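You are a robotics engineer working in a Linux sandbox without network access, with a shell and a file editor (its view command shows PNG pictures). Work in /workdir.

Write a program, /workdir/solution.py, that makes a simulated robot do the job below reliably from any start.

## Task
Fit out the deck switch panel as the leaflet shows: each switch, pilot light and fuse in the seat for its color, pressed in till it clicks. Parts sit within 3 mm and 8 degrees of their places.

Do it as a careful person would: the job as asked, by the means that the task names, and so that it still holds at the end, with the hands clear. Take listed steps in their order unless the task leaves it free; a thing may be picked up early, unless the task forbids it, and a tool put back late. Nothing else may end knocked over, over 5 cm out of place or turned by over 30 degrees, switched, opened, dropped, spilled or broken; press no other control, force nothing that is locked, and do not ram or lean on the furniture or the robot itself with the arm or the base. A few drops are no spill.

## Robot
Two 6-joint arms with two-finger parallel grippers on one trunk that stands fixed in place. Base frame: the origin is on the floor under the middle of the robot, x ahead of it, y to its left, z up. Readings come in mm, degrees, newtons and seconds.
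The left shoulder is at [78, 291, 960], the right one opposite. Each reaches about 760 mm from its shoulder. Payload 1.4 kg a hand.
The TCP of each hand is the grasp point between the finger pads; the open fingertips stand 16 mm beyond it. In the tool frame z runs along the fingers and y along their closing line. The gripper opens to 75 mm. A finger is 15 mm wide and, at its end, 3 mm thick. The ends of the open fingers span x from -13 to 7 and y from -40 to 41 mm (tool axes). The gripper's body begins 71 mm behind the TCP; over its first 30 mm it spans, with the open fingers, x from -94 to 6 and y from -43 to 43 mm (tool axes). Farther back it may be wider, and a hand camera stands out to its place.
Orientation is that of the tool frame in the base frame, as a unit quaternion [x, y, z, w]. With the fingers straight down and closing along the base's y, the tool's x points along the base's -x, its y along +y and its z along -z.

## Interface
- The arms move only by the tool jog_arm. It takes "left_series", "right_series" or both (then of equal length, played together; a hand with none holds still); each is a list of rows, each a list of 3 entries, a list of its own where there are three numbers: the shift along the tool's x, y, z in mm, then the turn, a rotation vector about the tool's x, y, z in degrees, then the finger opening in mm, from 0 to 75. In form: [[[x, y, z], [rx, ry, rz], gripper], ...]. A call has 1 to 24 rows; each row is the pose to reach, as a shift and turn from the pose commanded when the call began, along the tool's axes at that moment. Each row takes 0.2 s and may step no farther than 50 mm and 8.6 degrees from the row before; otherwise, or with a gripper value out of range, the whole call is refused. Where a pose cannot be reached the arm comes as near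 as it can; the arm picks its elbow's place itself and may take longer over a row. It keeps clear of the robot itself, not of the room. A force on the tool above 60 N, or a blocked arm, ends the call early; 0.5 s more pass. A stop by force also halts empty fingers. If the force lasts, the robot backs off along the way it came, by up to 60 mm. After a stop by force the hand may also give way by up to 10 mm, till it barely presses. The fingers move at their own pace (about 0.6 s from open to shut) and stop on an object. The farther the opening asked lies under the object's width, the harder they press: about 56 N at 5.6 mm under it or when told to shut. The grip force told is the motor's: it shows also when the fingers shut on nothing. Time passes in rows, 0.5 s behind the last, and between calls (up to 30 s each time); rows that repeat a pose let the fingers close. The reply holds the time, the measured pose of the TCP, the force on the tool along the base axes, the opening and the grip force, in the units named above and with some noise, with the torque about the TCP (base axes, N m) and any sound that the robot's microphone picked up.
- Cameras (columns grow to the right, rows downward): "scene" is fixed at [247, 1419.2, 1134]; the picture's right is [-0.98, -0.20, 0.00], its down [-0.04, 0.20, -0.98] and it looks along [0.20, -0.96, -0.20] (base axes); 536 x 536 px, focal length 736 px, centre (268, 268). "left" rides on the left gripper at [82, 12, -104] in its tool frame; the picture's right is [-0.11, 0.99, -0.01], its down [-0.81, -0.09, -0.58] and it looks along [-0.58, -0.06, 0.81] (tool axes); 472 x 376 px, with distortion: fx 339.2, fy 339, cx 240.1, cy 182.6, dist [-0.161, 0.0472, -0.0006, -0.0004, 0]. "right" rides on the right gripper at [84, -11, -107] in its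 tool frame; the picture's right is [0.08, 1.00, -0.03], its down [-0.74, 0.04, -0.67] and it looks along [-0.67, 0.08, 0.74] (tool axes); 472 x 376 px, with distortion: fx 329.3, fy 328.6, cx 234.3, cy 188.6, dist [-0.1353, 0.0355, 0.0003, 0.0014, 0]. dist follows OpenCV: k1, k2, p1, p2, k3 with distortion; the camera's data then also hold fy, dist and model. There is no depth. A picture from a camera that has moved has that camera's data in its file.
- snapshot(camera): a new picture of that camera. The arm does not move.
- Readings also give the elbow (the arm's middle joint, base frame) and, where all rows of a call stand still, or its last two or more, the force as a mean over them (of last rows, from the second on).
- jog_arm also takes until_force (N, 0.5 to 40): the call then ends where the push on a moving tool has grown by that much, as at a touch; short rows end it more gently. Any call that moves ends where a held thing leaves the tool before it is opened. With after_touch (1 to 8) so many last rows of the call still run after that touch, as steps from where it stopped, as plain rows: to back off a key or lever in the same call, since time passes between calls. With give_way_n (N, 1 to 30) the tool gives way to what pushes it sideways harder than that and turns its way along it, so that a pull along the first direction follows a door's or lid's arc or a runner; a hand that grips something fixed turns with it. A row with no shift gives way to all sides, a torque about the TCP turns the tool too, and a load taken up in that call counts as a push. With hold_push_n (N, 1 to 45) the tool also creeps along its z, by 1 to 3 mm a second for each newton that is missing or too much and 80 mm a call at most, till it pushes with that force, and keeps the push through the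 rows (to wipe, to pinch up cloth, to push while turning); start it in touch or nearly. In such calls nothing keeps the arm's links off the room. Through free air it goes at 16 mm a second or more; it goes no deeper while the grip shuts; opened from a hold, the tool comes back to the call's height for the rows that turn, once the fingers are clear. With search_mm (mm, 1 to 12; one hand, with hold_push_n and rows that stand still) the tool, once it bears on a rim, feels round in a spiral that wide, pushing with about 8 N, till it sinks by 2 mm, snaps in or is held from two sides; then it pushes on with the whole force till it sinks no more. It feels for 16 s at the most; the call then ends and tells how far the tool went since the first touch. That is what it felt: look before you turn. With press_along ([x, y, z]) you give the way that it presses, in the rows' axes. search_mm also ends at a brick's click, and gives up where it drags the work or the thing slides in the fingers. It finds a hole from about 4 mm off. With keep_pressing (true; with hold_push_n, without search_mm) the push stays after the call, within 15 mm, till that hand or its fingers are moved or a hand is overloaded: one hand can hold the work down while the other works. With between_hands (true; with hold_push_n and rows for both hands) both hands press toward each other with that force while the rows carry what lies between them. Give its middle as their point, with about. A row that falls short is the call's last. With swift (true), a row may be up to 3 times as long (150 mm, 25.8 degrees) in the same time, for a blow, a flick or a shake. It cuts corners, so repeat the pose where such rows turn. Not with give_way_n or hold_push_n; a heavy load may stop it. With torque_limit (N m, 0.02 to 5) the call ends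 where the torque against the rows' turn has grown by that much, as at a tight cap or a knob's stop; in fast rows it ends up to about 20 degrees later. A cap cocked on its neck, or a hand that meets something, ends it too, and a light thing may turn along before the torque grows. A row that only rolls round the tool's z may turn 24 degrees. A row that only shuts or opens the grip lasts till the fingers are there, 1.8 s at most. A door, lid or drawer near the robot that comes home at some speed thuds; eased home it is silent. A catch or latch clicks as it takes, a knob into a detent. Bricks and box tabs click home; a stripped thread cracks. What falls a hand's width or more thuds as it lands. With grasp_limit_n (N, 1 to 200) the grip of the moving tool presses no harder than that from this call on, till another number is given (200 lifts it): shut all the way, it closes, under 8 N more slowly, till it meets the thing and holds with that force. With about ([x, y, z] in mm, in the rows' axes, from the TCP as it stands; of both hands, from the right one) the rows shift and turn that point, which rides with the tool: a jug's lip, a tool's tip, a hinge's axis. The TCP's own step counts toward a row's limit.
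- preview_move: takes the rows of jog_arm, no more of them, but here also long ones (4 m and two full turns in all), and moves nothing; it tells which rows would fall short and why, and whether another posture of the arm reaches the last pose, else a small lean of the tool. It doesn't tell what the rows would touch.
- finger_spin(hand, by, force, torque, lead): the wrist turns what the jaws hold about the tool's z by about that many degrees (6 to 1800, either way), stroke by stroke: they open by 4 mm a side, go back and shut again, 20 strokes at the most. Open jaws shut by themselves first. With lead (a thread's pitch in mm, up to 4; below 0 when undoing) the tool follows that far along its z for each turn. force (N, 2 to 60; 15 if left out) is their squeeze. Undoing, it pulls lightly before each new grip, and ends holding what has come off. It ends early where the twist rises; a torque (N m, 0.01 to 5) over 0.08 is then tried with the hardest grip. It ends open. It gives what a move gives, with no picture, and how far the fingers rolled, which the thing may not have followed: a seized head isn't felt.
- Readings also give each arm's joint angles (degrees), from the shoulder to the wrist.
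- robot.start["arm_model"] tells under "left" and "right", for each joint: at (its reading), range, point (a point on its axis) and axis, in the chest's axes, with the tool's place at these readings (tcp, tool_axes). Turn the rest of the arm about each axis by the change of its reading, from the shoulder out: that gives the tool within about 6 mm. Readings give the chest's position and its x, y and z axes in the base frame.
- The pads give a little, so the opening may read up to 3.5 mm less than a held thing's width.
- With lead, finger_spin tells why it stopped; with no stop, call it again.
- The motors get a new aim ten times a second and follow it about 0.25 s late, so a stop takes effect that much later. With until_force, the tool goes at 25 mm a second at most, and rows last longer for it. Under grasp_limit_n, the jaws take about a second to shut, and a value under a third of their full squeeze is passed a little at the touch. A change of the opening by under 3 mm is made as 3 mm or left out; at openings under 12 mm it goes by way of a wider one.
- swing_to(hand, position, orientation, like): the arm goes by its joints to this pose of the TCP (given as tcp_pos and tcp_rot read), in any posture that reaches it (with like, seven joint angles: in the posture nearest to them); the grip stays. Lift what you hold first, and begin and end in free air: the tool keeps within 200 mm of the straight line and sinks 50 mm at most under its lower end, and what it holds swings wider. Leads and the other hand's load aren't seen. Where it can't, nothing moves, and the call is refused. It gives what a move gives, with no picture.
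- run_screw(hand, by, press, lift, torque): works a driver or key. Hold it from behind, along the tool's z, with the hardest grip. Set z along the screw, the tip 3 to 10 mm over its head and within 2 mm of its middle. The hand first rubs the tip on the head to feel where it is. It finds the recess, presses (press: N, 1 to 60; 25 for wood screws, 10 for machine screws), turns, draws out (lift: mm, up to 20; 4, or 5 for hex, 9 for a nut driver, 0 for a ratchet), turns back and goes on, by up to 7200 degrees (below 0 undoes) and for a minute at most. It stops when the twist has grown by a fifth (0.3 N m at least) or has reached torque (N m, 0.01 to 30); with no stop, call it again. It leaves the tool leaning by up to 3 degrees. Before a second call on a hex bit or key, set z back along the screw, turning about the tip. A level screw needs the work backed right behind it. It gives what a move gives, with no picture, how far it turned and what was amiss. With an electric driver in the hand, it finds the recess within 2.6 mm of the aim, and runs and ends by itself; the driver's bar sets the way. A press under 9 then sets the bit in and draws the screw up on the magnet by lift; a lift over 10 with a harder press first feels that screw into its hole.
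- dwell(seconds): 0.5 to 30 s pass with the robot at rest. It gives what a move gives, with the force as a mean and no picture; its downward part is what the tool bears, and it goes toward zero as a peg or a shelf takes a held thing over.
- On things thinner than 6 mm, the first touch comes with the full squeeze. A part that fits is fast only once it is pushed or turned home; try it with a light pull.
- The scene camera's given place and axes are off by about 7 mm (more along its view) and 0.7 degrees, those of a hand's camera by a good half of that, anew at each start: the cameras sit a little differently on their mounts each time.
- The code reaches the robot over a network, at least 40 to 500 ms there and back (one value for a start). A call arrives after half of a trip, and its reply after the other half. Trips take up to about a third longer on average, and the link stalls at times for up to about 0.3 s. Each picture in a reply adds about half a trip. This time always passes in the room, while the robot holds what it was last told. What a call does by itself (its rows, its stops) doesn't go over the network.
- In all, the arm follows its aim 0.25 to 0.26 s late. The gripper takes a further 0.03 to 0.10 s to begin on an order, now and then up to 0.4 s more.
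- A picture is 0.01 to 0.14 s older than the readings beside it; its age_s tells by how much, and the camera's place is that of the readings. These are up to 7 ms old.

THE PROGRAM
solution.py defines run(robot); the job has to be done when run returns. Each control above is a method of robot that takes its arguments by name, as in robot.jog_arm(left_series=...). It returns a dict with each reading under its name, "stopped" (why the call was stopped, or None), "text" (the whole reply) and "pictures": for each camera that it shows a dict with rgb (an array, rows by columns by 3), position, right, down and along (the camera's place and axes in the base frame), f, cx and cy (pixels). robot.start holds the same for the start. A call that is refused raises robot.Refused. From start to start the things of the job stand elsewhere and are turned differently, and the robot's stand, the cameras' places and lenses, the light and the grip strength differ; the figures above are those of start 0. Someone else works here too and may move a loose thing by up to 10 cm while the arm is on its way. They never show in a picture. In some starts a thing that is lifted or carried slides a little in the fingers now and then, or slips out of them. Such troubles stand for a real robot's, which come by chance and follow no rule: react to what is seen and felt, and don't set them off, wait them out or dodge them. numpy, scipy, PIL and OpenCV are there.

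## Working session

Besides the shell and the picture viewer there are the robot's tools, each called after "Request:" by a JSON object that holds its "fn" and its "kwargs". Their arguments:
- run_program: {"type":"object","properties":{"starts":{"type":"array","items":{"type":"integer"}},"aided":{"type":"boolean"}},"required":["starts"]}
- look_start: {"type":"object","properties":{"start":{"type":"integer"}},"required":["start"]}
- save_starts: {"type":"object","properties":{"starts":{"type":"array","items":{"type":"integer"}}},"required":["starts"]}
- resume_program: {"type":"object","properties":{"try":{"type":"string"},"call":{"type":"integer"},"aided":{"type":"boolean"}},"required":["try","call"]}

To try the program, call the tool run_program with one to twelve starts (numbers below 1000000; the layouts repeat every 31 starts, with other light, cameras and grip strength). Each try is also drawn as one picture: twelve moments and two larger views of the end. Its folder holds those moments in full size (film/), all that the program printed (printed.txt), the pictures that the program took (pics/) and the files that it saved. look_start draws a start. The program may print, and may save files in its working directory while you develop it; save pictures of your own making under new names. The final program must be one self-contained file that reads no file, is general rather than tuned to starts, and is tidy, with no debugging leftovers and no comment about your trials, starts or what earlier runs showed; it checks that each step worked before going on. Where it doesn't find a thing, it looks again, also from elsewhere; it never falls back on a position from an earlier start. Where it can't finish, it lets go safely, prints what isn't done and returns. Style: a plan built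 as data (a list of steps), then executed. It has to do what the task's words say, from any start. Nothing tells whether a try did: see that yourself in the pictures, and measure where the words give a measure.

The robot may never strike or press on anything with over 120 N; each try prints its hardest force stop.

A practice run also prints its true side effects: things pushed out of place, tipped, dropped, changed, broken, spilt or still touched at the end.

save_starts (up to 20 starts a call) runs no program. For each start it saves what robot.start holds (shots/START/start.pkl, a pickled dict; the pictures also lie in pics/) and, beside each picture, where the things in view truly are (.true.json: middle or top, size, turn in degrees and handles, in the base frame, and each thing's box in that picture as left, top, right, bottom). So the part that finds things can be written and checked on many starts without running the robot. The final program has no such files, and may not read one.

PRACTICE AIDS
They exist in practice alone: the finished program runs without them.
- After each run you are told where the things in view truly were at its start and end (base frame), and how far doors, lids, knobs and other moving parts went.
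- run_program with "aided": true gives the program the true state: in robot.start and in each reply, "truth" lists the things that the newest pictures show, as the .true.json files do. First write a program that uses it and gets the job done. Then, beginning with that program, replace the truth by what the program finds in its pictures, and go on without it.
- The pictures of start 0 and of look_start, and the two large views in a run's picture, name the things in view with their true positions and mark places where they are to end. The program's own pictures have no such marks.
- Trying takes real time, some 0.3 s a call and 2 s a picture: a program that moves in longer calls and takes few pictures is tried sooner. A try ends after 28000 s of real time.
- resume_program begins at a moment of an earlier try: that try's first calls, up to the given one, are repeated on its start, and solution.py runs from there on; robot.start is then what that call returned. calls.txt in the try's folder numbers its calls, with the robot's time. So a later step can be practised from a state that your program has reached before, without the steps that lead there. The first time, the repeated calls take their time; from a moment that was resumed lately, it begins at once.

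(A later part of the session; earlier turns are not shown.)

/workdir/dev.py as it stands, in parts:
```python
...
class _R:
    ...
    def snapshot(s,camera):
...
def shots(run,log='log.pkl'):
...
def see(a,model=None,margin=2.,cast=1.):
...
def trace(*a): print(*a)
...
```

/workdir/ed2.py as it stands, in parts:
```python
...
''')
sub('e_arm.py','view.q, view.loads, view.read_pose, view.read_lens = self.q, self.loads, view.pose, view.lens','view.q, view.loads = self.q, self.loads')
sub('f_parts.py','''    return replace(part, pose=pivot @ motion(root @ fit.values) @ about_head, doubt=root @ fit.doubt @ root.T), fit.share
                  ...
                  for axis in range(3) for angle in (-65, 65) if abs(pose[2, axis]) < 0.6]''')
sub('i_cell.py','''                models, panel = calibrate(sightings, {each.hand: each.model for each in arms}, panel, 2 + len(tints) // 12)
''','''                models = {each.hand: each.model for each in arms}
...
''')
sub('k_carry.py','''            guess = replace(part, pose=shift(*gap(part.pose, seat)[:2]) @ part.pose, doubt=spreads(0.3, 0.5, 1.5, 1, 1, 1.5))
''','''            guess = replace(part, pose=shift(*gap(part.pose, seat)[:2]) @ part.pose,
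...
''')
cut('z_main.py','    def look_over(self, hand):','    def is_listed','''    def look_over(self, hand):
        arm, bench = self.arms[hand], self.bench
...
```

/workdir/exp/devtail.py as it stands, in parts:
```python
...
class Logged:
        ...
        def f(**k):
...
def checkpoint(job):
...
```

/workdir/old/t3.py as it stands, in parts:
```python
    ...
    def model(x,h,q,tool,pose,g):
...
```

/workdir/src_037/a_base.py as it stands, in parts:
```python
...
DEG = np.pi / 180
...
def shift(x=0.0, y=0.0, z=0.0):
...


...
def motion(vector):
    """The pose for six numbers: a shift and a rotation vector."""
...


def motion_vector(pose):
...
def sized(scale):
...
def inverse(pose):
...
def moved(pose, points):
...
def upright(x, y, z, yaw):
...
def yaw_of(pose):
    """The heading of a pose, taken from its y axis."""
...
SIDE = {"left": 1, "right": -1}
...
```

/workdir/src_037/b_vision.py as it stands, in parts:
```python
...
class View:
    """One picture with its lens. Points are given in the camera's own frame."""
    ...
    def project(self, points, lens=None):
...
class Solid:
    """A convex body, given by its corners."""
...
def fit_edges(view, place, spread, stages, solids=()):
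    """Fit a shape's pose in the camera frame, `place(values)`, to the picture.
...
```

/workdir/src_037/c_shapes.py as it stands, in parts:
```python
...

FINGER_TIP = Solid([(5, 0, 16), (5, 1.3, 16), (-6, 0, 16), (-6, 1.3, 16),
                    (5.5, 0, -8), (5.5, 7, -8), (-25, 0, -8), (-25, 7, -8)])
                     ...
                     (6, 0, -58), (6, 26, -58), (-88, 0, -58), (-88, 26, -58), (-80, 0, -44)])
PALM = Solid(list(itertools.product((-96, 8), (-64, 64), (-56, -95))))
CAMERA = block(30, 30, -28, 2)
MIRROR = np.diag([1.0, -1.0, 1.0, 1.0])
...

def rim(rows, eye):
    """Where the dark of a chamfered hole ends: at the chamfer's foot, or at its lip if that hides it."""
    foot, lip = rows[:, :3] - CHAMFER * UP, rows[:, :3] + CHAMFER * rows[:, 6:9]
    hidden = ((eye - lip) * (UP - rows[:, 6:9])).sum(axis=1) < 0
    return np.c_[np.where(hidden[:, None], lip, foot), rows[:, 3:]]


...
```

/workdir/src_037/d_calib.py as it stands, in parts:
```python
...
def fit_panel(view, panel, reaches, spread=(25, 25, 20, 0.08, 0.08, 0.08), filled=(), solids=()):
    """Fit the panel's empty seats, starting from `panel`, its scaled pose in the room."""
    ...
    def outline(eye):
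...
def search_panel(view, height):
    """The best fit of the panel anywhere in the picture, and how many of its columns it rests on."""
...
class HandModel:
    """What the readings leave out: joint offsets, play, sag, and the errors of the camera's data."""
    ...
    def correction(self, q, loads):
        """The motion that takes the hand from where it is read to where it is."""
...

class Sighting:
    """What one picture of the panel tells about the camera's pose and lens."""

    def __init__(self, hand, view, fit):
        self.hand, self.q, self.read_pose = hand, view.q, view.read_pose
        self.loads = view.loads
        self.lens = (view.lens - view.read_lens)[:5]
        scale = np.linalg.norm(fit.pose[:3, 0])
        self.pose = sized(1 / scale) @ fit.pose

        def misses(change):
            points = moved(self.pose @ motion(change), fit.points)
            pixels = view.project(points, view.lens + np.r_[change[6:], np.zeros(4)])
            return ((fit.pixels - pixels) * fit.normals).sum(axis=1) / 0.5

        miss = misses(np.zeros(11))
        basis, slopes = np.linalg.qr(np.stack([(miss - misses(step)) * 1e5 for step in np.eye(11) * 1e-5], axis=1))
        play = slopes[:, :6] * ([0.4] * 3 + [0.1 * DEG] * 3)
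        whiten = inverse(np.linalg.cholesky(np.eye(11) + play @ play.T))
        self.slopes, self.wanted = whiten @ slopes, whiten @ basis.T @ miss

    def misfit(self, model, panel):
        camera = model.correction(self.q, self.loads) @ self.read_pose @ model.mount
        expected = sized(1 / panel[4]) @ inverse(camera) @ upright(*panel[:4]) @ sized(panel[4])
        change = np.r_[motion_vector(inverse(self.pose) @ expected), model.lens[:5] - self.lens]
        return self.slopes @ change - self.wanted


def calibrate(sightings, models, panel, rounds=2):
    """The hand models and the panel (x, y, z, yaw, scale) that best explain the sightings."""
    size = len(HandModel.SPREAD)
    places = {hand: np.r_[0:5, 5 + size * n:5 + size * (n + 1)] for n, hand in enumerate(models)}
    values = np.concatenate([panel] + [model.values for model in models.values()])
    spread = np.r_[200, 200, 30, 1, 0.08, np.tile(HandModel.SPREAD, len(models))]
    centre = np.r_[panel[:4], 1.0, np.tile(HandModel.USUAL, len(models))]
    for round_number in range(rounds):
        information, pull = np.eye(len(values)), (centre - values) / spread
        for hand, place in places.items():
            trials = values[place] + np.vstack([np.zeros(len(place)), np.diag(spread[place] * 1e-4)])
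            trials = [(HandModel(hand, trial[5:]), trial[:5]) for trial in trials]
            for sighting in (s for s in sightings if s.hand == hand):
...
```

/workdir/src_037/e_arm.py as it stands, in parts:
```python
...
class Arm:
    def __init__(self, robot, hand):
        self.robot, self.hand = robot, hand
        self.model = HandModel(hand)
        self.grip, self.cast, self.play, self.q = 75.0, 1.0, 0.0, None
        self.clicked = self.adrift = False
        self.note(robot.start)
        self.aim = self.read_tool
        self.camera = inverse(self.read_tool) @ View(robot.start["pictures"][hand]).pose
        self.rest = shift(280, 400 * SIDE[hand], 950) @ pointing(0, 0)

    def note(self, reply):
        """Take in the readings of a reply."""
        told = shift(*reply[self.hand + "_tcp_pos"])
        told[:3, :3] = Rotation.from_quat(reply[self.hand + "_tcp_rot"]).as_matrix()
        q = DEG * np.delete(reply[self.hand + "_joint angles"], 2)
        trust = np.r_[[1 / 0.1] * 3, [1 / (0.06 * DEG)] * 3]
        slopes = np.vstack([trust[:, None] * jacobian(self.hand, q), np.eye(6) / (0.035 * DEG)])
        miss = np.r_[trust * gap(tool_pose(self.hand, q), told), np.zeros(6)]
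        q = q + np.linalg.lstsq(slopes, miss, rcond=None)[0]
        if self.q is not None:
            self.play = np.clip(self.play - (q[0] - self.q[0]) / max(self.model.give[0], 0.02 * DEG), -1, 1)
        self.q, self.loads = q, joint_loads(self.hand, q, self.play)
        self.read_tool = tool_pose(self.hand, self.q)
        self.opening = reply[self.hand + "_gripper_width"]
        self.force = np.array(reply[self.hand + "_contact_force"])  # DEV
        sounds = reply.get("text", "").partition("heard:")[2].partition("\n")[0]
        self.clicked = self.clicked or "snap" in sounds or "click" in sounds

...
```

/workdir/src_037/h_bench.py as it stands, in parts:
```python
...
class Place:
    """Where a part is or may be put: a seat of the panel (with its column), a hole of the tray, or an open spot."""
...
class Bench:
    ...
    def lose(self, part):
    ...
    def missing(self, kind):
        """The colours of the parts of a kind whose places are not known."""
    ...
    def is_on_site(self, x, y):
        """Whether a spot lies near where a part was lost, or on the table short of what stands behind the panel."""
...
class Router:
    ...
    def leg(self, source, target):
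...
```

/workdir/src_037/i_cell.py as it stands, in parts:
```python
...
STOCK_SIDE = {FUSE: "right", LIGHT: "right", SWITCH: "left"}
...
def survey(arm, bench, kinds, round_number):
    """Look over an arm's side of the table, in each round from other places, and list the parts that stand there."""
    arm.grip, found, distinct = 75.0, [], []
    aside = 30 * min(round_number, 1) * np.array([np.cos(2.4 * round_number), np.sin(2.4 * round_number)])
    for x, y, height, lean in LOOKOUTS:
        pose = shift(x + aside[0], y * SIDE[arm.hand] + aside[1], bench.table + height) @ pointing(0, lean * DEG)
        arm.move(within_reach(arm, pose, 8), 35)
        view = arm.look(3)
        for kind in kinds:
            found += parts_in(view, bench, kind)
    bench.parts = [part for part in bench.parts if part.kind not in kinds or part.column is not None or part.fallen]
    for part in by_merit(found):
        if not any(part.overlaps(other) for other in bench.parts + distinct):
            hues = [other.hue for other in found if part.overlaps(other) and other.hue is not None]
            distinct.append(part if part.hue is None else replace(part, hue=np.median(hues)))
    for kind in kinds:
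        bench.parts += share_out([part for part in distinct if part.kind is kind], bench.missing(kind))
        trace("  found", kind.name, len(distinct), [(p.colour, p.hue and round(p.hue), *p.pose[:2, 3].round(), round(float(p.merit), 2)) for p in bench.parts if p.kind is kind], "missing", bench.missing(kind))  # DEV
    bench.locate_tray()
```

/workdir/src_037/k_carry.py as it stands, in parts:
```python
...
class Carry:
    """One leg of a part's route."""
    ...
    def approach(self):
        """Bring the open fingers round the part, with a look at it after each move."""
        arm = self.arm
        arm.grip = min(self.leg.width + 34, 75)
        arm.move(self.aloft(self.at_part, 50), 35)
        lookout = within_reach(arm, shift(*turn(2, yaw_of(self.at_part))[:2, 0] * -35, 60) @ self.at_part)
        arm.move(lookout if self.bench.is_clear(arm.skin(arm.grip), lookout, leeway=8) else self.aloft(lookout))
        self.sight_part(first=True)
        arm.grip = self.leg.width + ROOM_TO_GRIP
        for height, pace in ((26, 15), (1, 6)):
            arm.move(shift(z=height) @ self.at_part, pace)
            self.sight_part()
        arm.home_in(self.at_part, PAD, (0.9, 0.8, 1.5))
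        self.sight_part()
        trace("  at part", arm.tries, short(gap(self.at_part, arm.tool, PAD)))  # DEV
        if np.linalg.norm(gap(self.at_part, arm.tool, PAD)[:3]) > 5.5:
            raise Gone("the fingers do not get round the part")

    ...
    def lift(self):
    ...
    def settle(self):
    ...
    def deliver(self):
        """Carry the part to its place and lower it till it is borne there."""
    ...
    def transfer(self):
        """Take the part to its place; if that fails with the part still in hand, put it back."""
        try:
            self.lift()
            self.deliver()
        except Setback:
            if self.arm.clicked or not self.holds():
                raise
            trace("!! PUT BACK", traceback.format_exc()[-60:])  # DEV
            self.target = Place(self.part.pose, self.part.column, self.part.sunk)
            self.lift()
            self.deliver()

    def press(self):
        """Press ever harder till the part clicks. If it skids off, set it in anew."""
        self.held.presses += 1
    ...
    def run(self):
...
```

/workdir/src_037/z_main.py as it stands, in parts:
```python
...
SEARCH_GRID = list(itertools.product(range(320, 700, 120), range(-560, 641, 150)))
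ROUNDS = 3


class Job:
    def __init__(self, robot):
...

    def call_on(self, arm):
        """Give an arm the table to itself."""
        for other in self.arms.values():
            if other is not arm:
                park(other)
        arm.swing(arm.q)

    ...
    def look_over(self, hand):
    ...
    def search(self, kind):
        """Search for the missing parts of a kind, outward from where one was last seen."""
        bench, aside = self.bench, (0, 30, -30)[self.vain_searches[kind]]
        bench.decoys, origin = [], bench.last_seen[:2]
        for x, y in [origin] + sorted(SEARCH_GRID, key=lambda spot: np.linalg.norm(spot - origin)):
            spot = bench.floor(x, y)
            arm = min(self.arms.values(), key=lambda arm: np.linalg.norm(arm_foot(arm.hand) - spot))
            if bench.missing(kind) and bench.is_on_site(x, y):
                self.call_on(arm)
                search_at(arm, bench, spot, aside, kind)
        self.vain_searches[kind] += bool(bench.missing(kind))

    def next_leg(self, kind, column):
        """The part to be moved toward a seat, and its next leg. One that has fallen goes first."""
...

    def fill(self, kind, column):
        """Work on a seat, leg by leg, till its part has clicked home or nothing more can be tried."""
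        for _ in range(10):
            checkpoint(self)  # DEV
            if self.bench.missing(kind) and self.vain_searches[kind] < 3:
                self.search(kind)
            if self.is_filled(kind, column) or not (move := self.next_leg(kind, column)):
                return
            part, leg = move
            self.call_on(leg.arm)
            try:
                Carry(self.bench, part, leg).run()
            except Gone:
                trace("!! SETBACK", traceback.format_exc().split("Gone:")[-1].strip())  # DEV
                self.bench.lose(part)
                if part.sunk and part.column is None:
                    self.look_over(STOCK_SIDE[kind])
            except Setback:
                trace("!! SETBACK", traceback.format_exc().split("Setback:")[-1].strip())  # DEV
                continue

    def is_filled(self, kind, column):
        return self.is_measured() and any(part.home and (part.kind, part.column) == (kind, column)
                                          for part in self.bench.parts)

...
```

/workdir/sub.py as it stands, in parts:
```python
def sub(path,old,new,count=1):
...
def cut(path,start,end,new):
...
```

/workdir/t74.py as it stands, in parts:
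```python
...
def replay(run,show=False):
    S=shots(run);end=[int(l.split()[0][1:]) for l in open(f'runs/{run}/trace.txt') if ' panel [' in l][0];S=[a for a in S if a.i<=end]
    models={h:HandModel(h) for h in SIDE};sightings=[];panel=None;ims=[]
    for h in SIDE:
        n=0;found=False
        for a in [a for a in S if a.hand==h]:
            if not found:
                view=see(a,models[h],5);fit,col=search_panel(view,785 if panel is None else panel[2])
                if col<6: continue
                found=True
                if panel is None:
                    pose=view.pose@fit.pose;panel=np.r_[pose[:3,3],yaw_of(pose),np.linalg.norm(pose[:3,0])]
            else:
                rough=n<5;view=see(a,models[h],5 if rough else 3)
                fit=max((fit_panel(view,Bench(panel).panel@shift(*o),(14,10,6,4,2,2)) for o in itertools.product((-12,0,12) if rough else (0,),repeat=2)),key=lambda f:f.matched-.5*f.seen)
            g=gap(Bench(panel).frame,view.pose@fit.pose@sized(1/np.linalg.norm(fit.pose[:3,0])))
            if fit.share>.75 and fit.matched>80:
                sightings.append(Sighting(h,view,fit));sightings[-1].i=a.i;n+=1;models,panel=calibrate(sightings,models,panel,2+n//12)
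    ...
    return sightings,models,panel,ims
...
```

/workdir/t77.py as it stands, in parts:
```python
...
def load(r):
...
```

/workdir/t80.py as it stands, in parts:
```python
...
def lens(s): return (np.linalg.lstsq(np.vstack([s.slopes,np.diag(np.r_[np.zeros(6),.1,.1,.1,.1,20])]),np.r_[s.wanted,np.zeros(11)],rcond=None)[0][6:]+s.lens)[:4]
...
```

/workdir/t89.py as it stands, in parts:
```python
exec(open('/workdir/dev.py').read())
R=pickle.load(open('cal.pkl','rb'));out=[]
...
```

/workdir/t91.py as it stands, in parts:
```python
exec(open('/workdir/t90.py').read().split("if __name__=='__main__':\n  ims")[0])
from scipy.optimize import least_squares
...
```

```bash
cd /workdir && cat sub.py && cat exp/devtail.py && cat src/j_search.py && cat src/h_bench.py
```

```text
def sub(path,old,new,count=1):
    path='/workdir/'+path if '/' in path else '/workdir/src/'+path
    t=open(path).read();assert old in t,(path,old);open(path,'w').write(t.replace(old,new,count))
def cut(path,start,end,new):
    path='/workdir/'+path if '/' in path else '/workdir/src/'+path
    t=open(path).read();a=t.index(start);b=len(t) if end is None else t.index(end,a);open(path,'w').write(t[:a]+new+t[b:]);return t[a:b]


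import pickle,time,traceback
np.set_printoptions(precision=1,suppress=True,linewidth=200,legacy='1.25')
LOG=[];TR=open('trace.txt','w')
def trace(*a): print('#%d'%(len(LOG)-1),*a,file=TR,flush=True)
def short(g): return ' '.join('%.1f'%x for x in g[:3])+' | '+' '.join('%.1f'%x for x in g[3:]/DEG)
def save_state(panel,arms): pickle.dump((panel,{a.hand:(a.model.values,a.aim,a.cast) for a in arms},None),open('state.pkl','wb'))
class Logged:
    def __init__(s,robot):
        s.r=robot;s.start=robot.start;s.Refused=robot.Refused;LOG.append(('start',{},robot.start))
    def __getattr__(s,name):
        def f(**k):
            try: r=getattr(s.r,name)(**k)
            except s.Refused as e: trace('!! REFUSED',name,e);raise
            LOG.append((name,k,dict(r,pictures={c:dict(p,rgb=cv2.imencode('.png',np.asarray(p['rgb']))[1].tobytes()) for c,p in r.get('pictures',{}).items()})))
            ex=[l for l in r['text'].split('\n') if not l.startswith(('t:','left_','right_','chest','stops so far','stopped in','heard: snap')) and 'allow a turn' not in l] if name!='snapshot' else []
            if ex or r.get('stopped'): trace('!!',name,r.get('stopped'),ex)
            return r
        return f
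_run=run
def run(robot):
    t=time.time()
    try: _run(Logged(robot))
    except Exception as e: trace('!! CRASH',traceback.format_exc());print('CRASH',repr(e))
    finally:
        pickle.dump(LOG,open('log.pkl','wb'));print('real %.0f s cpu %.0f'%(time.time()-t,time.process_time()))
def show(legs):
    if not legs: return 'NONE'
    out=[]
    for l in legs:
        t=l.target.pose@l.grasp
        out.append(f"{l.arm.hand[0]} w{l.width:.0f} lean{-np.arcsin(t[2,0])/DEG:.0f} "+(f"seat{l.target.column+1}" if l.target.hole else f"({t[0,3]:.0f},{t[1,3]:.0f}) tilt{np.arccos(np.clip(l.target.pose[2,2],-1,1))/DEG:.0f}"))
    return ' > '.join(out)+' c%.0f'%route_cost(legs)
def checkpoint(job):
    b=job.bench
    pickle.dump((np.r_[b.frame[:3,3],yaw_of(b.frame),b.scale],{a.hand:(a.model.values,a.aim,a.cast,a.camera,a.play,a.grip) for a in job.arms.values()},
                 [dict(vars(p),kind=p.kind.name) for p in b.parts],(b.tray,b.front,b.last_seen)),open('ck%d.pkl'%(len(LOG)-1),'wb'))
def dev_job(job,robot):
    return resumed(robot,RESUME) if 'RESUME' in globals() else job
if 'RESUME' in globals():
    _init=Job.__init__
    def _again(job,robot):
        robot.start=dict(robot.dwell(seconds=0.5),pictures={h:robot.snapshot(camera=h)['pictures'][h] for h in SIDE});LOG[0]=('start',{},robot.start);_init(job,robot)
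    Job.__init__=_again
def resumed(robot,path):
    panel,st,parts,more=pickle.load(open('/workdir/runs/'+path,'rb'))
    job=Job(robot);job.bench=b=Bench(panel);job.surveys=Counter(SIDE.keys());b.tray,b.front,b.last_seen=more
    for h,a in job.arms.items():
        a.model=HandModel(h,st[h][0]);a.cast=st[h][2];a.aim=st[h][1];a.camera,a.play,a.grip=st[h][3:]
    K={k.name:k for k in LEAFLET}
    b.parts=[Part(**dict(p,kind=K[p['kind']])) for p in parts or []]
    Job.is_listed=lambda s,h:True
    return job
# ---------------------------------------------------------------------------
# Searching for a part that has been moved or has fallen
# ---------------------------------------------------------------------------

SIGHT = np.array([-0.47, 0.0, 0.88])    # the middle of a hand camera's free view, in the tool's axes


def vantage(arm, bench, spot, aside):
    """A pose from which the camera sees a spot, heading `aside` degrees off the arm's own line; or None."""
    toward = spot - arm_foot(arm.hand)
    for lean in range(0, 33, 8):
        tool = shift(z=bench.cruise - 15) @ pointing(np.arctan2(toward[1], toward[0]) + aside * DEG, lean * DEG)
        eye, sight = moved(tool, arm.camera[:3, 3]), tool[:3, :3] @ SIGHT
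        pose = shift(*(spot - eye - sight * (spot[2] - eye[2]) / sight[2])) @ tool
        if arm.spare(pose) > 3:
            return pose
    return None


def look_at(arm, bench, spot, asides):
    """Pictures of a spot from several sides, in which all that is known is screened off."""
    arm.grip = 75.0
    for pose in (vantage(arm, bench, spot, aside) for aside in asides):
        if pose is not None:
            arm.move(pose, 30)
            view = arm.look(3)
            view.screens += bench.screens(view)
            yield view


def lies(bench, part, floor):
    """The ways in which a part may have come to rest on a floor, in groups of like headings."""
    kind = part.kind
    poses = [(part.resting(floor, turn(axis, tilt * DEG)), False) for axis, tilt in kind.rests + kind.falls]
    poses += [(hole.pose @ cocked, True) for hole in bench.holes(kind) if np.hypot(*(hole.pose[:2, 3] - floor[:2])) < 25
              for cocked in (np.eye(4), shift(z=6) @ turn(0, 25 * DEG))]
    for pose, sunk in poses:
        pivot = shift(*replace(part, pose=pose).head)
        yaws = np.arange(0, kind.symmetry if abs(pose[2, 2]) > 0.99 else 360, 15) * DEG
        for group in np.array_split(yaws, (len(yaws) + 2) // 3):
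            yield replace(part, sunk=sunk), [pivot @ turn(2, yaw) @ inverse(pivot) @ pose for yaw in group]


def guesses_at(view, bench, part, x, y):
    """The part's likely poses near a spot, the best first."""
    return by_merit(best_match(view, *lie, 24)
                    for level in bench.levels(x, y) for lie in lies(bench, part, np.array([x, y, level])))


def glimpses(view, bench, part):
    """The part at the poses at which the picture may show it, the best first."""
    mask = view.mask(part.colour) if part.colour in PAINTS else 0
    if part.kind is not FUSE:
        mask = np.float32(np.maximum(mask, view.mask("black") * ~bench.hole_mask(view)))
    spots = [(x, y) for level in (bench.table, bench.tray[2, 3], bench.panel[2, 3])
             for x, y in blobs(view, mask, level + 8)
             if level in bench.levels(x, y) and bench.is_on_site(x, y)
             and np.linalg.norm(view.pose[:3, 3] - [x, y, level]) < 360]
    fits = [fit_merit(view, guess)
            for spot in spots for guess in guesses_at(view, bench, part, *spot)[:3] if guess.merit > 0.4]
    return [replace(fit, doubt=part.doubt) for fit in by_merit(fits) if fit.merit > 1.2]


def fit_all(views, part):
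    """The part fitted to several pictures, with its mean merit in them."""
    loose = part.doubt
    for _ in range(2):
        part, merits = replace(part, doubt=loose), []
        for view in views:
            part = fit_merit(view, replace(part, doubt=part.doubt + spreads(0.6, 0.6, 0.3, 0.2, 0.2, 0.3)))
            merits.append(part.merit)
    return replace(part, merit=np.mean(merits))


def make_out(views, bench, glimpse):
    """The part that pictures from several sides show where it was glimpsed, or None."""
    fits = [fit_all(views[number:] + views[:number], guess) for number, view in enumerate(views)
            for guess in guesses_at(view, bench, glimpse, *glimpse.head[:2])[:10]]
    part = max(fits, key=lambda fit: fit.merit, default=glimpse)
    trace("  glimpse", glimpse.colour, glimpse.head, round(float(glimpse.merit), 2), len(views), [(round(float(f.merit), 2), *f.head.round(), *(np.arcsin(f.pose[2, :3].clip(-1, 1)) / DEG).round(), f.sunk) for f in sorted(fits, key=lambda f: -f.merit)[:2]])  # DEV
    paints = [paint for paint in (paint_seen(view, part) for view in views) if paint[0]]
    if part.merit < 1.6 - 0.12 * len(views):
        return None
    colour = Counter(name for name, _ in paints).most_common(1)[0][0] if paints else part.colour
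    hues = [hue for name, hue in paints if name == colour and hue is not None]
    return replace(part, colour=colour, hue=np.median(hues) if hues else None)


def search_at(arm, bench, spot, aside, kind):
    """Look round a spot for the missing parts of a kind, and list those that are made out."""
    for view, colour in itertools.product(look_at(arm, bench, spot, [aside]), dict.fromkeys(bench.missing(kind))):
        for glimpse in glimpses(view, bench, Part(kind, colour, bench.scale, doubt=spreads(3, 3, 2, 5, 5, 7)))[:7]:
            if colour in bench.missing(kind) and not any(glimpse.overlaps(other) for other in bench.decoys):
                part = make_out(list(look_at(arm, bench, glimpse.head, (-40, 0, 40))), bench, glimpse)
                for found in share_out([part] if part else [], bench.missing(kind)):
                    bench.add(found)
                bench.decoys.append(glimpse)


# ---------------------------------------------------------------------------
# The work place, and routes for the parts across it
# ---------------------------------------------------------------------------

PAD = np.array([-1.5, 0.0, 10.0])
ROOM_TO_GRIP = 16.0
TIP_CLEARANCE = 1.5


@dataclass(eq=False)
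class Place:
    """Where a part is or may be put: a seat of the panel (with its column), a hole of the tray, or an open spot."""
    pose: np.ndarray
    column: int = None
    hole: bool = False
    steady: bool = True     # the part stays as it is put there


@dataclass(eq=False)
class Grasp:
    pose: np.ndarray    # the tool in the part's frame
    width: float
    lean: int
    sets_in: bool       # it leaves the part's foot free

    @property
    def cost(self):
        return ((self.lean - 18) / 15) ** 2 + 2 * abs(self.pose[2, 1])


@dataclass
class Leg:
    """One arm takes a part, with the tool at `grasp` in the part's frame, and puts it at `target`."""
    arm: Arm
    grasp: np.ndarray
    width: float
    target: Place
    cost: float


class Bench:
    def __init__(self, panel):
        self.frame, self.scale = upright(*panel[:4]), panel[4]
        self.panel = self.frame @ sized(self.scale)
        self.table = panel[2] - PANEL_HEIGHT * self.scale
        self.cruise = panel[2] + 80
        self.tray = self.panel @ shift(-50, -340, TRAY_HEIGHT - PANEL_HEIGHT)
        self.front = PANEL_FRONT    # how far toward the robot the table is known to reach, in the panel's frame
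        self.parts = []
        self.decoys = []            # what has been looked into during a search
        self.last_seen = self.frame[:3, 3]

    def seat(self, kind, column):
        middle = self.scale * np.array([ROW[kind.name], COLUMNS[column], kind.rise])
        return Place(self.frame @ shift(*middle), column, hole=True)

    def holes(self, kind):
        """The seats and the holes of the tray that take a kind of part."""
        in_tray = [upright(*moved(self.tray, hole), yaw_of(self.tray)) for hole in TRAY_HOLES.get(kind.name, ())]
        return [self.seat(kind, column) for column in range(6)] + [Place(pose, hole=True) for pose in in_tray]

    def add(self, part):
        """List a part that has been found, with the hole that it may stand in."""
        part.sunk, part.column = False, None
        for hole in self.holes(part.kind):
            x, y, z = gap(hole.pose, part.pose)[:3]
            if part.pose[2, 2] > 0.8 and np.hypot(x, y) < 7 and z < -part.kind.foot * part.scale - 3:
                part.sunk, part.column = True, hole.column
        self.parts.append(part)

    def lose(self, part):
        self.parts.remove(part)
        self.last_seen = part.head

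    def seated(self):
        return {(part.kind.name, part.column): part for part in self.parts if part.column is not None}

    def missing(self, kind):
        """The colours of the parts of a kind whose places are not known."""
        known = Counter(part.colour for part in self.parts if part.kind is kind)
        return list((Counter(LEAFLET[kind]) - known).elements())

    def locate_tray(self):
        """Lay the tray's holes under the parts that stand in it."""
        parts = [part for part in self.parts if part.sunk and part.column is None]

        def misfit(tray):
            misses = [np.linalg.norm(moved(tray, TRAY_HOLES[part.kind.name]) - part.pose[:3, 3], axis=1)
                      for part in parts]
            return sum(min(*miss, 20) for miss in misses) + 0.03 * travel(self.tray, tray)

        self.tray = min((upright(*part.pose[:2, 3], self.tray[2, 3], yaw * DEG) @ sized(self.scale) @ shift(*-hole)
                         for part in parts[:3] for hole in TRAY_HOLES[part.kind.name] for yaw in range(-60, 61)),
                        key=misfit, default=self.tray)

    def off_panel(self, x, y):
        """How far a spot lies outside the panel's outline."""
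        x, y, _ = moved(inverse(self.panel), [x, y, 0])
        return self.scale * max(PANEL_FRONT - x, x - PANEL_BACK, abs(y) - PANEL_HALF)

    def off_tray(self, x, y):
        x, y, _ = moved(inverse(self.tray), [x, y, 0])
        return self.scale * max(abs(x) - TRAY_LENGTH / 2, abs(y) - TRAY_WIDTH / 2)

    def is_on_site(self, x, y):
        """Whether a spot lies near where a part was lost, or on the table short of what stands behind the panel."""
        return (np.hypot(*self.last_seen[:2] - [x, y]) < 125
                or self.front - 90 < moved(inverse(self.frame), [x, y, 0])[0] < PANEL_BACK + 40)

    def floor(self, x, y):
        """The point at a spot on which a thing would lie."""
        if self.off_panel(x, y) < 0:
            return np.array([x, y, self.panel[2, 3]])
        return np.array([x, y, self.tray[2, 3] if self.off_tray(x, y) < 0 else self.table])

    def levels(self, x, y):
        """The heights on which a thing near a spot may lie."""
        return {self.floor(x + dx, y + dy)[2] for dx, dy in itertools.product((-12, 12), repeat=2)}

    def screens(self, view, before=None):
        """The parts as screens for a picture: all, or those that are nearer than the part `before`."""
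        back = inverse(view.pose)

        def distance(part):
            return np.linalg.norm(moved(back, part.head)) if part else np.inf

        return [(part.kind.hull, back @ part.body, 1.5 if before else 3.0)
                for part in self.parts if distance(part) < distance(before)]

    def hole_mask(self, view):
        """The pixels of the dark seats and holes."""
        places = [(SEAT_PATCH[kind], self.panel @ shift(ROW[kind], y)) for kind in ROW for y in COLUMNS]
        places += [(SEAT_PATCH["light"], self.tray @ shift(*hole)) for hole in TRAY_HOLES["light"]]
        places = [(patch, inverse(view.pose) @ pose) for patch, pose in places]
        covers = [view.cover(patch, pose, np.zeros(2), view.gray.shape[::-1])
                  for patch, pose in places if pose[2, 3] > 60]
        return cv2.dilate(sum(covers, np.zeros_like(view.gray)), np.ones((7, 7))) > 0

    def is_clear(self, skin, tool, taken=None, leeway=0.0):
        """Whether a hand with this skin keeps off the table, the panel, the tray and all parts but `taken`."""
        points = moved(tool, skin)
        margins = np.clip(0.04 * np.linalg.norm(skin - PAD, axis=1) - 1, 0, 4)
        if (points[:, 2] < self.table + margins).any():
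            return False
        low = points[:, 2] < self.panel[2, 3] + 45
        obstacles = [(PANEL_BOX, self.panel, 0.0), (PANEL_FOOT, self.panel, 0.0), (TRAY, self.tray, 0.0)]
        obstacles += [(part.kind.hull, part.body, 1.5) for part in self.parts
                      if part is not taken and np.linalg.norm(points - part.head, axis=1).min() < 45]
        for solid, pose, least in obstacles:
            distances = (moved(inverse(pose), points[low]) @ solid.planes[:, :3].T + solid.planes[:, 3]).max(axis=1)
            if (distances < np.maximum(margins[low], least) + leeway).any():
                return False
        return True

    def free_spots(self, taken, count=8):
        """Spots of bare table, no nearer to its edge than the parts stood at first."""
        def room(spot):
            others = [np.hypot(*(part.head - spot)[:2]) for part in self.parts if part is not taken]
            return min(self.off_panel(*spot[:2]) + 5, self.off_tray(*spot[:2]) + 15, 110, *others)

        grid = itertools.product(np.arange(self.front, 0, 20), range(-500, 501, 20), [-PANEL_HEIGHT * self.scale])
        spots = [spot for spot in moved(self.frame, list(grid)) if abs(spot[1]) < 400 and room(spot) > 50]
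        chosen = []
        for spot in sorted(spots, key=lambda spot: 0.3 * spot[0] - room(spot)):
            if all(np.linalg.norm(spot - other) > 70 for other in chosen):
                chosen.append(spot)
        return chosen[:count]

    def open_places(self, part, attitudes, steady=True):
        return [Place(part.resting(spot, turn(2, yaw * DEG) @ attitude), steady=steady)
                for spot, attitude, yaw in itertools.product(self.free_spots(part), attitudes, range(0, 360, 30))]

    def stops(self, part):
        """Where a part may be put down on its way: loosely in a seat of another colour, or on the table."""
        kind = part.kind
        seats = [self.seat(kind, column) for column, colour in enumerate(LEAFLET[kind])
                 if kind is not SWITCH and colour != part.colour and (kind.name, column) not in self.seated()]
        attitudes = [turn(axis, tilt * DEG) for axis, tilt in kind.rests if part.fallen or not tilt]
        return seats + self.open_places(part, attitudes)


def levelled(tool):
    """The tool turned about its pads till it closes level. In closing, the fingers turn a part into line with them."""
    return shift(*moved(tool, PAD)) @ pointing(yaw_of(tool), np.arctan2(-tool[2, 0], -tool[2, 2])) @ shift(*-PAD)


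def setting_grasps(part):
    """Grasps on a part's head. On a part that lies, the fingertips stay off the floor."""
    for (heading, width), lean in itertools.product(part.kind.grips.items(), range(8, 57, 2)):
        tool, about = pointing(0, lean * DEG), turn(2, heading * DEG)
        tips, ahead = moved(tool, FINGER_TIP.corners), part.kind.wrap - moved(tool, PAD)[0]
        if part.fallen:
            flank = part.scale * (part.kind.hull.corners @ about[:3, 0]).max()
            ahead = min(ahead, flank - TIP_CLEARANCE - tips[:, 0].max())
        pose = about @ shift(ahead, 0, part.kind.tips * part.scale - tips[:, 2].min()) @ tool
        yield Grasp(pose, width * part.scale, lean, True)


def fetching_grasps(part):
    """Grasps across a fallen part, as it lies."""
    corners, waist = moved(part.body, part.kind.hull.corners), moved(part.body, part.kind.waist * UP)
    for axis, sense, lean in itertools.product(part.pose[:3, :3].T, (1, -1), range(-36, 55, 6)):
        if abs(axis[2]) < 0.6:
            x, y, z = sense * axis
            tool = turn(2, np.arctan2(-x, y)) @ turn(0, np.arcsin(z)) @ pointing(0, lean * DEG)
            span = (corners - waist) @ axis
            tool[:3, 3] = waist + axis * (span.min() + span.max()) / 2 - moved(tool, PAD)
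            tips = moved(levelled(tool), FINGER_TIP.corners)
            tool[2, 3] += max(corners[:, 2].min() + TIP_CLEARANCE - tips[:, 2].min(), 0)
            yield Grasp(inverse(part.pose) @ tool, np.ptp(span), lean, False)


def route_cost(legs):
    return sum(leg.cost for leg in legs)


class Router:
    """Finds the way of a part to its seat. Where no arm has both in reach with one grasp, it is put down between.

    A rough router also allows grasps that meet the part askew."""

    def __init__(self, bench, arms, part, rough=False):
        self.bench, self.arms, self.part = bench, arms, part
        under_floor = bench.floor(*part.head[:2])[2] - moved(part.body, part.kind.hull.corners)[:, 2].min()
        self.start = Place(shift(z=np.clip(under_floor, 0, 3) * part.fallen) @ part.pose)
        self.grasps = [*setting_grasps(part), *(fetching_grasps(part) if part.fallen else ())]
        self.most_roll = 0.55 if rough else 0.18
        skews = (-20, 0, 20) if rough and not part.fallen else (0,)
        self.twists = np.array([turn(2, (angle + skew) * DEG)
                                for angle in range(0, 360, part.kind.symmetry) for skew in skews])
        self.skins = {(arm, width): arm.skin(width + ROOM_TO_GRIP)
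                      for arm in arms for width in {grasp.width for grasp in self.grasps}}
        self.known = {}

    def hold(self, place, arm, grasp):
        """The easiest way round for an arm to have a grasp at a place: its cost and the part's twist."""
        options = []
        for twist, tool in zip(self.twists, place.pose @ self.twists @ grasp.pose):
            roll = abs(tool[2, 1])
            if roll < self.most_roll and tool[2, 2] < -0.5:
                tool = levelled(tool)
                if (spare := arm.spare(shift(z=18) @ tool)) >= 0:
                    wrist = joint_angles(arm.hand, tool)[0][5]
                    options.append((12 / (spare + 6) + wrist**2 / 2 + 5 * roll, twist, tool))
        leeway = 0 if place is self.start or place.hole else 10
        for cost, twist, tool in sorted(options, key=lambda option: option[0]):
            if self.bench.is_clear(self.skins[arm, grasp.width], tool, self.part, leeway):
                return cost, twist
        return None

    def holds(self, place):
        if place not in self.known:
            self.known[place] = {(arm, grasp): hold for arm, grasp in itertools.product(self.arms, self.grasps)
                                 if (grasp.sets_in or not place.hole) and (hold := self.hold(place, arm, grasp))}
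        return self.known[place]

    def leg(self, source, target):
        takes, puts = self.holds(source), self.holds(target)

        def cost(way):
            return 4 + takes[way][0] + puts[way][0] + way[1].cost

        way = min((way for way in takes if way in puts), key=cost, default=None)
        if way is None:
            return None
        (arm, grasp), take, put = way, takes[way][1], puts[way][1]
        return Leg(arm, take @ grasp.pose, grasp.width, replace(target, pose=target.pose @ put @ take.T), cost(way))

    def cheapest(self, source, onward):
        """The cheapest route from a place, given the routes onward from others."""
        routes = [[leg, *rest] for target, rest in onward.items() if (leg := self.leg(source, target))]
        return min(routes, key=route_cost, default=None)

    def route(self, goal):
        """The cheapest list of legs to the goal, worked out backward from it."""
        onward, stops = {goal: []}, self.bench.stops(self.part)
        best = self.cheapest(self.start, onward)
        for count in range(2, 6):
            if best and (route_cost(best) < 5 * count or len(best) < count - 1):
                break
            onward.update({stop: legs for stop in stops if (legs := self.cheapest(stop, onward))})
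            best = self.cheapest(self.start, onward)
        return best

    def way_out(self):
        """A leg that takes an awkward part to an open spot. One that has fallen is set down aslant, to tip over."""
        pose = self.part.pose
        tipped = [pose @ turn(axis, angle * DEG)
                  for axis in range(3) for angle in (-65, 65) if abs(pose[2, axis]) < 0.6]
        places = self.bench.open_places(self.part, tipped if self.part.fallen else [pose], steady=False)
        return self.cheapest(self.start, dict.fromkeys(places, ()))
```

```bash
cd /workdir && for d in runs/037_* runs/031_*; do echo -n "$d "; tail -1 $d/calls.txt | cut -c1-60; done
cat > ed3.py <<'E'
from sub import *
# limits
sub('e_arm.py','''        self.opening = reply[self.hand + "_gripper_width"]
''','''        self.opening, self.time = reply[self.hand + "_gripper_width"], reply["t"]
''')
sub('z_main.py','''ROUNDS = 3
''','''ROUNDS = 3
MOST_LEGS, MOST_SETBACKS = 10, 3    # in one go at a seat
MOST_SECONDS = 7200
''')
sub('z_main.py','''    def call_on(self, arm):''','''    @property
    def in_time(self):
        return all(arm.time < MOST_SECONDS for arm in self.arms.values())

    def call_on(self, arm):''')
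sub('z_main.py','if bench.missing(kind) and bench.is_on_site(x, y):','if bench.missing(kind) and bench.is_on_site(x, y) and self.in_time:')
E
python ed3.py; grep -n "PUT BACK" runs/0[3]*/trace.txt | cut -d: -f1 | uniq -c
```

```text
runs/037_start1001 990 2015.2 s jog_arm
runs/037_start145 928 1886.6 s jog_arm
runs/037_start148 982 1817.0 s jog_arm
runs/037_start149 889 1624.8 s jog_arm
runs/037_start150 12831 26261.1 s jog_arm
runs/037_start151 890 1538.8 s jog_arm
runs/037_start152 988 1808.8 s jog_arm
runs/037_start153 1232 2634.9 s jog_arm
runs/037_start154 1020 1761.1 s jog_arm
runs/037_start54321 1014 1755.4 s jog_arm
runs/037_start777777 1144 2418.1 s jog_arm
runs/037_start999999 883 1526.8 s jog_arm
runs/031_start1 2011 4591.7 s jog_arm
runs/031_start4 2276 4445.5 s jog_arm
runs/031_start5 2043 4171.4 s jog_arm
runs/031_start9 1631 3477.6 s jog_arm
     83 runs/037_start150/trace.txt
```

```bash
cd /workdir && cat > ed3.py <<'E'
from sub import *
cut('z_main.py','    def fill(self, kind, column):','    def is_filled(','''    def carry(self, part, leg):
        """Take a part over one leg of its route, and tell whether that worked."""
        self.call_on(leg.arm)
        try:
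            Carry(self.bench, part, leg).run()
        except Setback as setback:
            trace("!! SETBACK", setback)  # DEV
            if isinstance(setback, Gone):
                self.bench.lose(part)
                if part.sunk and part.column is None:
                    self.look_over(STOCK_SIDE[part.kind])
            return False
        return True

    def fill(self, kind, column):
        """Work on a seat, leg by leg, till its part has clicked home or nothing more can be tried."""
        outcomes = []
        while len(outcomes) < MOST_LEGS and outcomes.count(False) < MOST_SETBACKS and self.in_time:
            checkpoint(self)  # DEV
            if self.bench.missing(kind) and self.vain_searches[kind] < 3:
                self.search(kind)
            if self.is_filled(kind, column) or not (move := self.next_leg(kind, column)):
                return
            outcomes.append(self.carry(*move))

''')
sub('k_carry.py','''            self.target = Place(self.part.pose, self.part.column, self.part.sunk)
            self.lift()
            self.deliver()
''','''            self.target = Place(self.part.pose, self.part.column, self.part.sunk)
            self.lift()
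            self.deliver()
            self.settle()
            raise
''')

# fingers
sub('c_shapes.py','''PALM = Solid(''','''FINGER_END = Solid([*itertools.product((-5.3, 5.3), (0, 3.0), [14.6]),     # as the hand's camera sees it
                    *itertools.product((-25, 6.1), (0, 6.5), [-8])])
PALM = Solid(''')
sub('c_shapes.py','''def rim(rows, eye):''','''def fingers_outline(eye):
    """The silhouette of the ends of the wide open fingers, in the tool's frame."""
    outlines = []
    for finger in (shift(y=WIDE_OPEN / 2), MIRROR @ shift(y=WIDE_OPEN / 2)):
        rows = FINGER_END.outline(moved(inverse(finger), eye), 1.0)
        outlines.append(rows[rows[:, 2] > 0] * np.tile(np.diag(finger)[:3], 3) + np.r_[finger[:3, 3], np.zeros(6)])
    return np.vstack(outlines)


def rim(rows, eye):''')
sub('c_shapes.py','''FINGER_TIP = Solid(''','''WIDE_OPEN = 75.0
FINGER_TIP = Solid(''')
sub('e_arm.py','= 75.0, 1.0, 0.0, None','= WIDE_OPEN, 1.0, 0.0, None')
sub('i_cell.py','= 75.0, [], []','= WIDE_OPEN, [], []')
sub('j_search.py','arm.grip = 75.0','arm.grip = WIDE_OPEN')
sub('k_carry.py','+ 34, 75)','+ 34, WIDE_OPEN)')

cut('d_calib.py','class Sighting:',None,'''class Sighting:
    """What one picture of the panel tells about the camera's pose and lens."""

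    LEAST_WANDER, WOBBLE = 0.4, 0.1 * DEG   # how far any one picture may be off the hand's model

    def __init__(self, arm, view, fit):
        self.hand, self.q, self.loads = arm.hand, view.q, view.loads
        self.read_pose, self.camera = view.read_pose, arm.camera
        self.lens = (view.lens - view.read_lens)[:5]
        scale = np.linalg.norm(fit.pose[:3, 0])
        self.pose = sized(1 / scale) @ fit.pose

        def misses(change):
            points = moved(self.pose @ motion(change), fit.points)
            pixels = view.project(points, view.lens + np.r_[change[6:], np.zeros(4)])
            return ((fit.pixels - pixels) * fit.normals).sum(axis=1) / 0.5

        miss = misses(np.zeros(11))
        basis, self.slopes = np.linalg.qr(np.stack([(miss - misses(step)) * 1e5 for step in np.eye(11) * 1e-5], axis=1))
        self.wanted = basis.T @ miss
        self.allow(self.LEAST_WANDER * np.eye(3))

    def allow(self, wander):
        """Allow for random shifts of the camera; the columns of `wander` are their main axes."""
        play = np.c_[self.slopes[:, :3] @ wander, self.slopes[:, 3:6] * self.WOBBLE]
        self.whiten = inverse(np.linalg.cholesky(np.eye(11) + play @ play.T))

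    def expected(self, model, panel):
        camera = model.correction(self.q, self.loads) @ self.read_pose @ model.mount
        return sized(1 / panel[4]) @ inverse(camera) @ upright(*panel[:4]) @ sized(panel[4])

    def misfit(self, model, panel):
        change = np.r_[motion_vector(inverse(self.pose) @ self.expected(model, panel)), model.lens[:5] - self.lens]
        return self.whiten @ (self.slopes @ change - self.wanted)

    def stray(self, model, panel):
        """The shift that best makes up for the misfit."""
        return np.linalg.lstsq(self.whiten @ self.slopes[:, :3], self.misfit(model, panel), rcond=None)[0]


class FingerSighting(Sighting):
    """What the fingers in a hand's own pictures tell about the camera's mount."""

    LEAST_WANDER, WOBBLE = 0.2, 0.5 * DEG

    def expected(self, model, panel):
        return inverse(self.camera @ model.mount)


def fit_fingers(arm, view):
    start = inverse(arm.camera @ arm.model.mount)
    stages = [(fingers_outline, view.soft, reach, 0.03) for reach in (14, 8, 4)]
    return fit_edges(view, lambda values: shift(*values) @ start, (3, 3, 5),
                     stages + [(fingers_outline, view.gray, 2, 1.5)] * 2)


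def allow_for_strays(sightings, model, panel):
    """Trust a hand's pictures of the panel the less in a direction, the more they disagree in it."""
    sightings = [sighting for sighting in sightings if not isinstance(sighting, FingerSighting)]
    if len(sightings) > 6:
        _, spans, axes = np.linalg.svd([sighting.stray(model, panel) for sighting in sightings], full_matrices=False)
        for sighting in sightings:
            sighting.allow(axes.T * np.maximum(spans / np.sqrt(len(sightings)), Sighting.LEAST_WANDER))


def calibrate(sightings, models, panel, rounds=2):
    """The hand models and the panel (x, y, z, yaw, scale) that best explain the sightings."""
    size = len(HandModel.SPREAD)
    places = {hand: np.r_[0:5, 5 + size * n:5 + size * (n + 1)] for n, hand in enumerate(models)}
    own = {hand: [sighting for sighting in sightings if sighting.hand == hand] for hand in models}
    values = np.concatenate([panel] + [model.values for model in models.values()])
    spread = np.r_[200, 200, 30, 1, 0.08, np.tile(HandModel.SPREAD, len(models))]
    centre = np.r_[panel[:4], 1.0, np.tile(HandModel.USUAL, len(models))]
    for round_number in range(rounds):
        information, pull = np.eye(len(values)), (centre - values) / spread
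        for hand, place in places.items():
            trials = values[place] + np.vstack([np.zeros(len(place)), np.diag(spread[place] * 1e-4)])
            trials = [(HandModel(hand, trial[5:]), trial[:5]) for trial in trials]
            if round_number > 1:
                allow_for_strays(own[hand], *trials[0])
            for sighting in own[hand]:
                misfits = np.array([sighting.misfit(*trial) for trial in trials])
                slopes = (misfits[1:] - misfits[0]) * 1e4
                weight = 1 / (1 + (misfits[0] ** 2).sum() / 100) if round_number > 1 else 1.0
                information[np.ix_(place, place)] += weight * slopes @ slopes.T
                pull[place] -= weight * slopes @ misfits[0]
        values = values + spread * np.linalg.solve(information, pull)
    return {hand: HandModel(hand, values[place][5:]) for hand, place in places.items()}, values[:5]


''')
E
python ed3.py
cat > t92.py <<'E'
exec(open('/workdir/dev.py').read())
from multiprocessing import Pool
def replay(run):
    S=shots(run);end=[int(l.split()[0][1:]) for l in open(f'runs/{run}/trace.txt') if ' panel [' in l][0];S=[a for a in S if a.i<=end]
    models={h:HandModel(h) for h in SIDE};sightings=[];panel=None;out=[run[9:]]
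    for h in SIDE:
        n=0;found=False;views=[]
        for a in [a for a in S if a.hand==h]:
            if views: a.camera=cam
            if not found:
                view=see(a,models[h],5);fit,col=search_panel(view,785 if panel is None else panel[2])
                if col<6: continue
                found=True
                if panel is None:
                    pose=view.pose@fit.pose;panel=np.r_[pose[:3,3],yaw_of(pose),np.linalg.norm(pose[:3,0])]
            else:
                rough=n<5;view=see(a,models[h],5 if rough else 3)
                fit=max((fit_panel(view,Bench(panel).panel@shift(*o),(14,10,6,4,2,2)) for o in itertools.product((-12,0,12) if rough else (0,),repeat=2)),key=lambda f:f.matched-.5*f.seen)
            cam=a.camera
            if fit.share>.75 and fit.matched>80:
                sightings.append(Sighting(a,view,fit));n+=1;models,panel=calibrate(sightings,models,panel,2+(n>6));views.append(view)
        a.model=models[h];pic=dict(a.robot.snapshot(h)['pictures'][h],rgb=np.median([v.rgb for v in views],axis=0))
        v=View(pic);v.lens=v.read_lens+a.model.lens;f=fit_fingers(a,v);x0=f.values
        sightings.append(FingerSighting(a,v,f));models,panel=calibrate(sightings,models,panel,6)
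        a.model=models[h];v.lens=v.read_lens+a.model.lens
        st=np.array([s.stray(models[h],panel) for s in sightings[:-1] if s.hand==h])
        out.append('%s n%d %.2f %s>%s st%s'%(h[0],n,f.share,x0,fit_fingers(a,v).values,st.std(0)))
    return out,{h:m.values for h,m in models.items()},panel
np.set_printoptions(precision=1)
if __name__=='__main__':
    R=pickle.load(open('cal.pkl','rb'));R=[r for r in R if not sys.argv[1:] or r[0][9:] in sys.argv[1:]]
    with Pool(2) as P: N=P.map(replay,[r[0] for r in R])
    for r,(o,m,p) in zip(R,N): print(*o,(p-r[3])*[1,1,1,57,100])
    pickle.dump(N,open('cal2.pkl','wb'))
E
time OMP_NUM_THREADS=1 python t92.py 150 145 148 149
```

```text
145 l n19 1.00 [ 0.3 -0.2  0.2]>[ 0.1 -0.   0.1] st[0.3 0.2 0.3] r n19 1.00 [-0.7  0.9 -0.3]>[-0.3  0.   0. ] st[0.3 0.2 0.3] [-0.1  0.1 -0.4 -0.   0. ]
145 l n19 1.00 [0.2 0.2 0.2]>[0.1 0.  0.1] st[0.2 0.2 0.3] r n19 1.00 [-0.6  1.  -0.4]>[-0.2  0.   0. ] st[0.2 0.2 0.3] [-0.   0.1 -0.5 -0.   0.1]
148 l n19 1.00 [ 0.1 -0.  -0.2]>[-0.  -0.1 -0. ] st[0.4 0.3 0.3] r n19 1.00 [-0.5  0.4 -0.6]>[-0.2 -0.1 -0.1] st[0.3 0.2 0.3] [-0.1  0.2 -0.2 -0.  -0.1]
149 l n19 1.00 [ 0.  -0.3 -0.2]>[ 0.  -0.1 -0. ] st[0.3 0.3 0.3] r n19 1.00 [-0.3  0.4 -0.2]>[-0.2  0.  -0. ] st[0.2 0.2 0.3] [-0.   0.  -0.1 -0.  -0. ]
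150 l n19 1.00 [ 0.2 -0.8  0.3]>[ 0.1 -0.1  0.1] st[0.4 0.3 0.3] r n18 0.98 [ 0.8 -0.1  0.6]>[ 0.1 -0.1  0. ] st[4.2 0.3 0.9] [ 0.2 -3.   1.4  0.1 -0.2]
real	0m58.062s
user	1m35.193s
sys	0m0.873s
```

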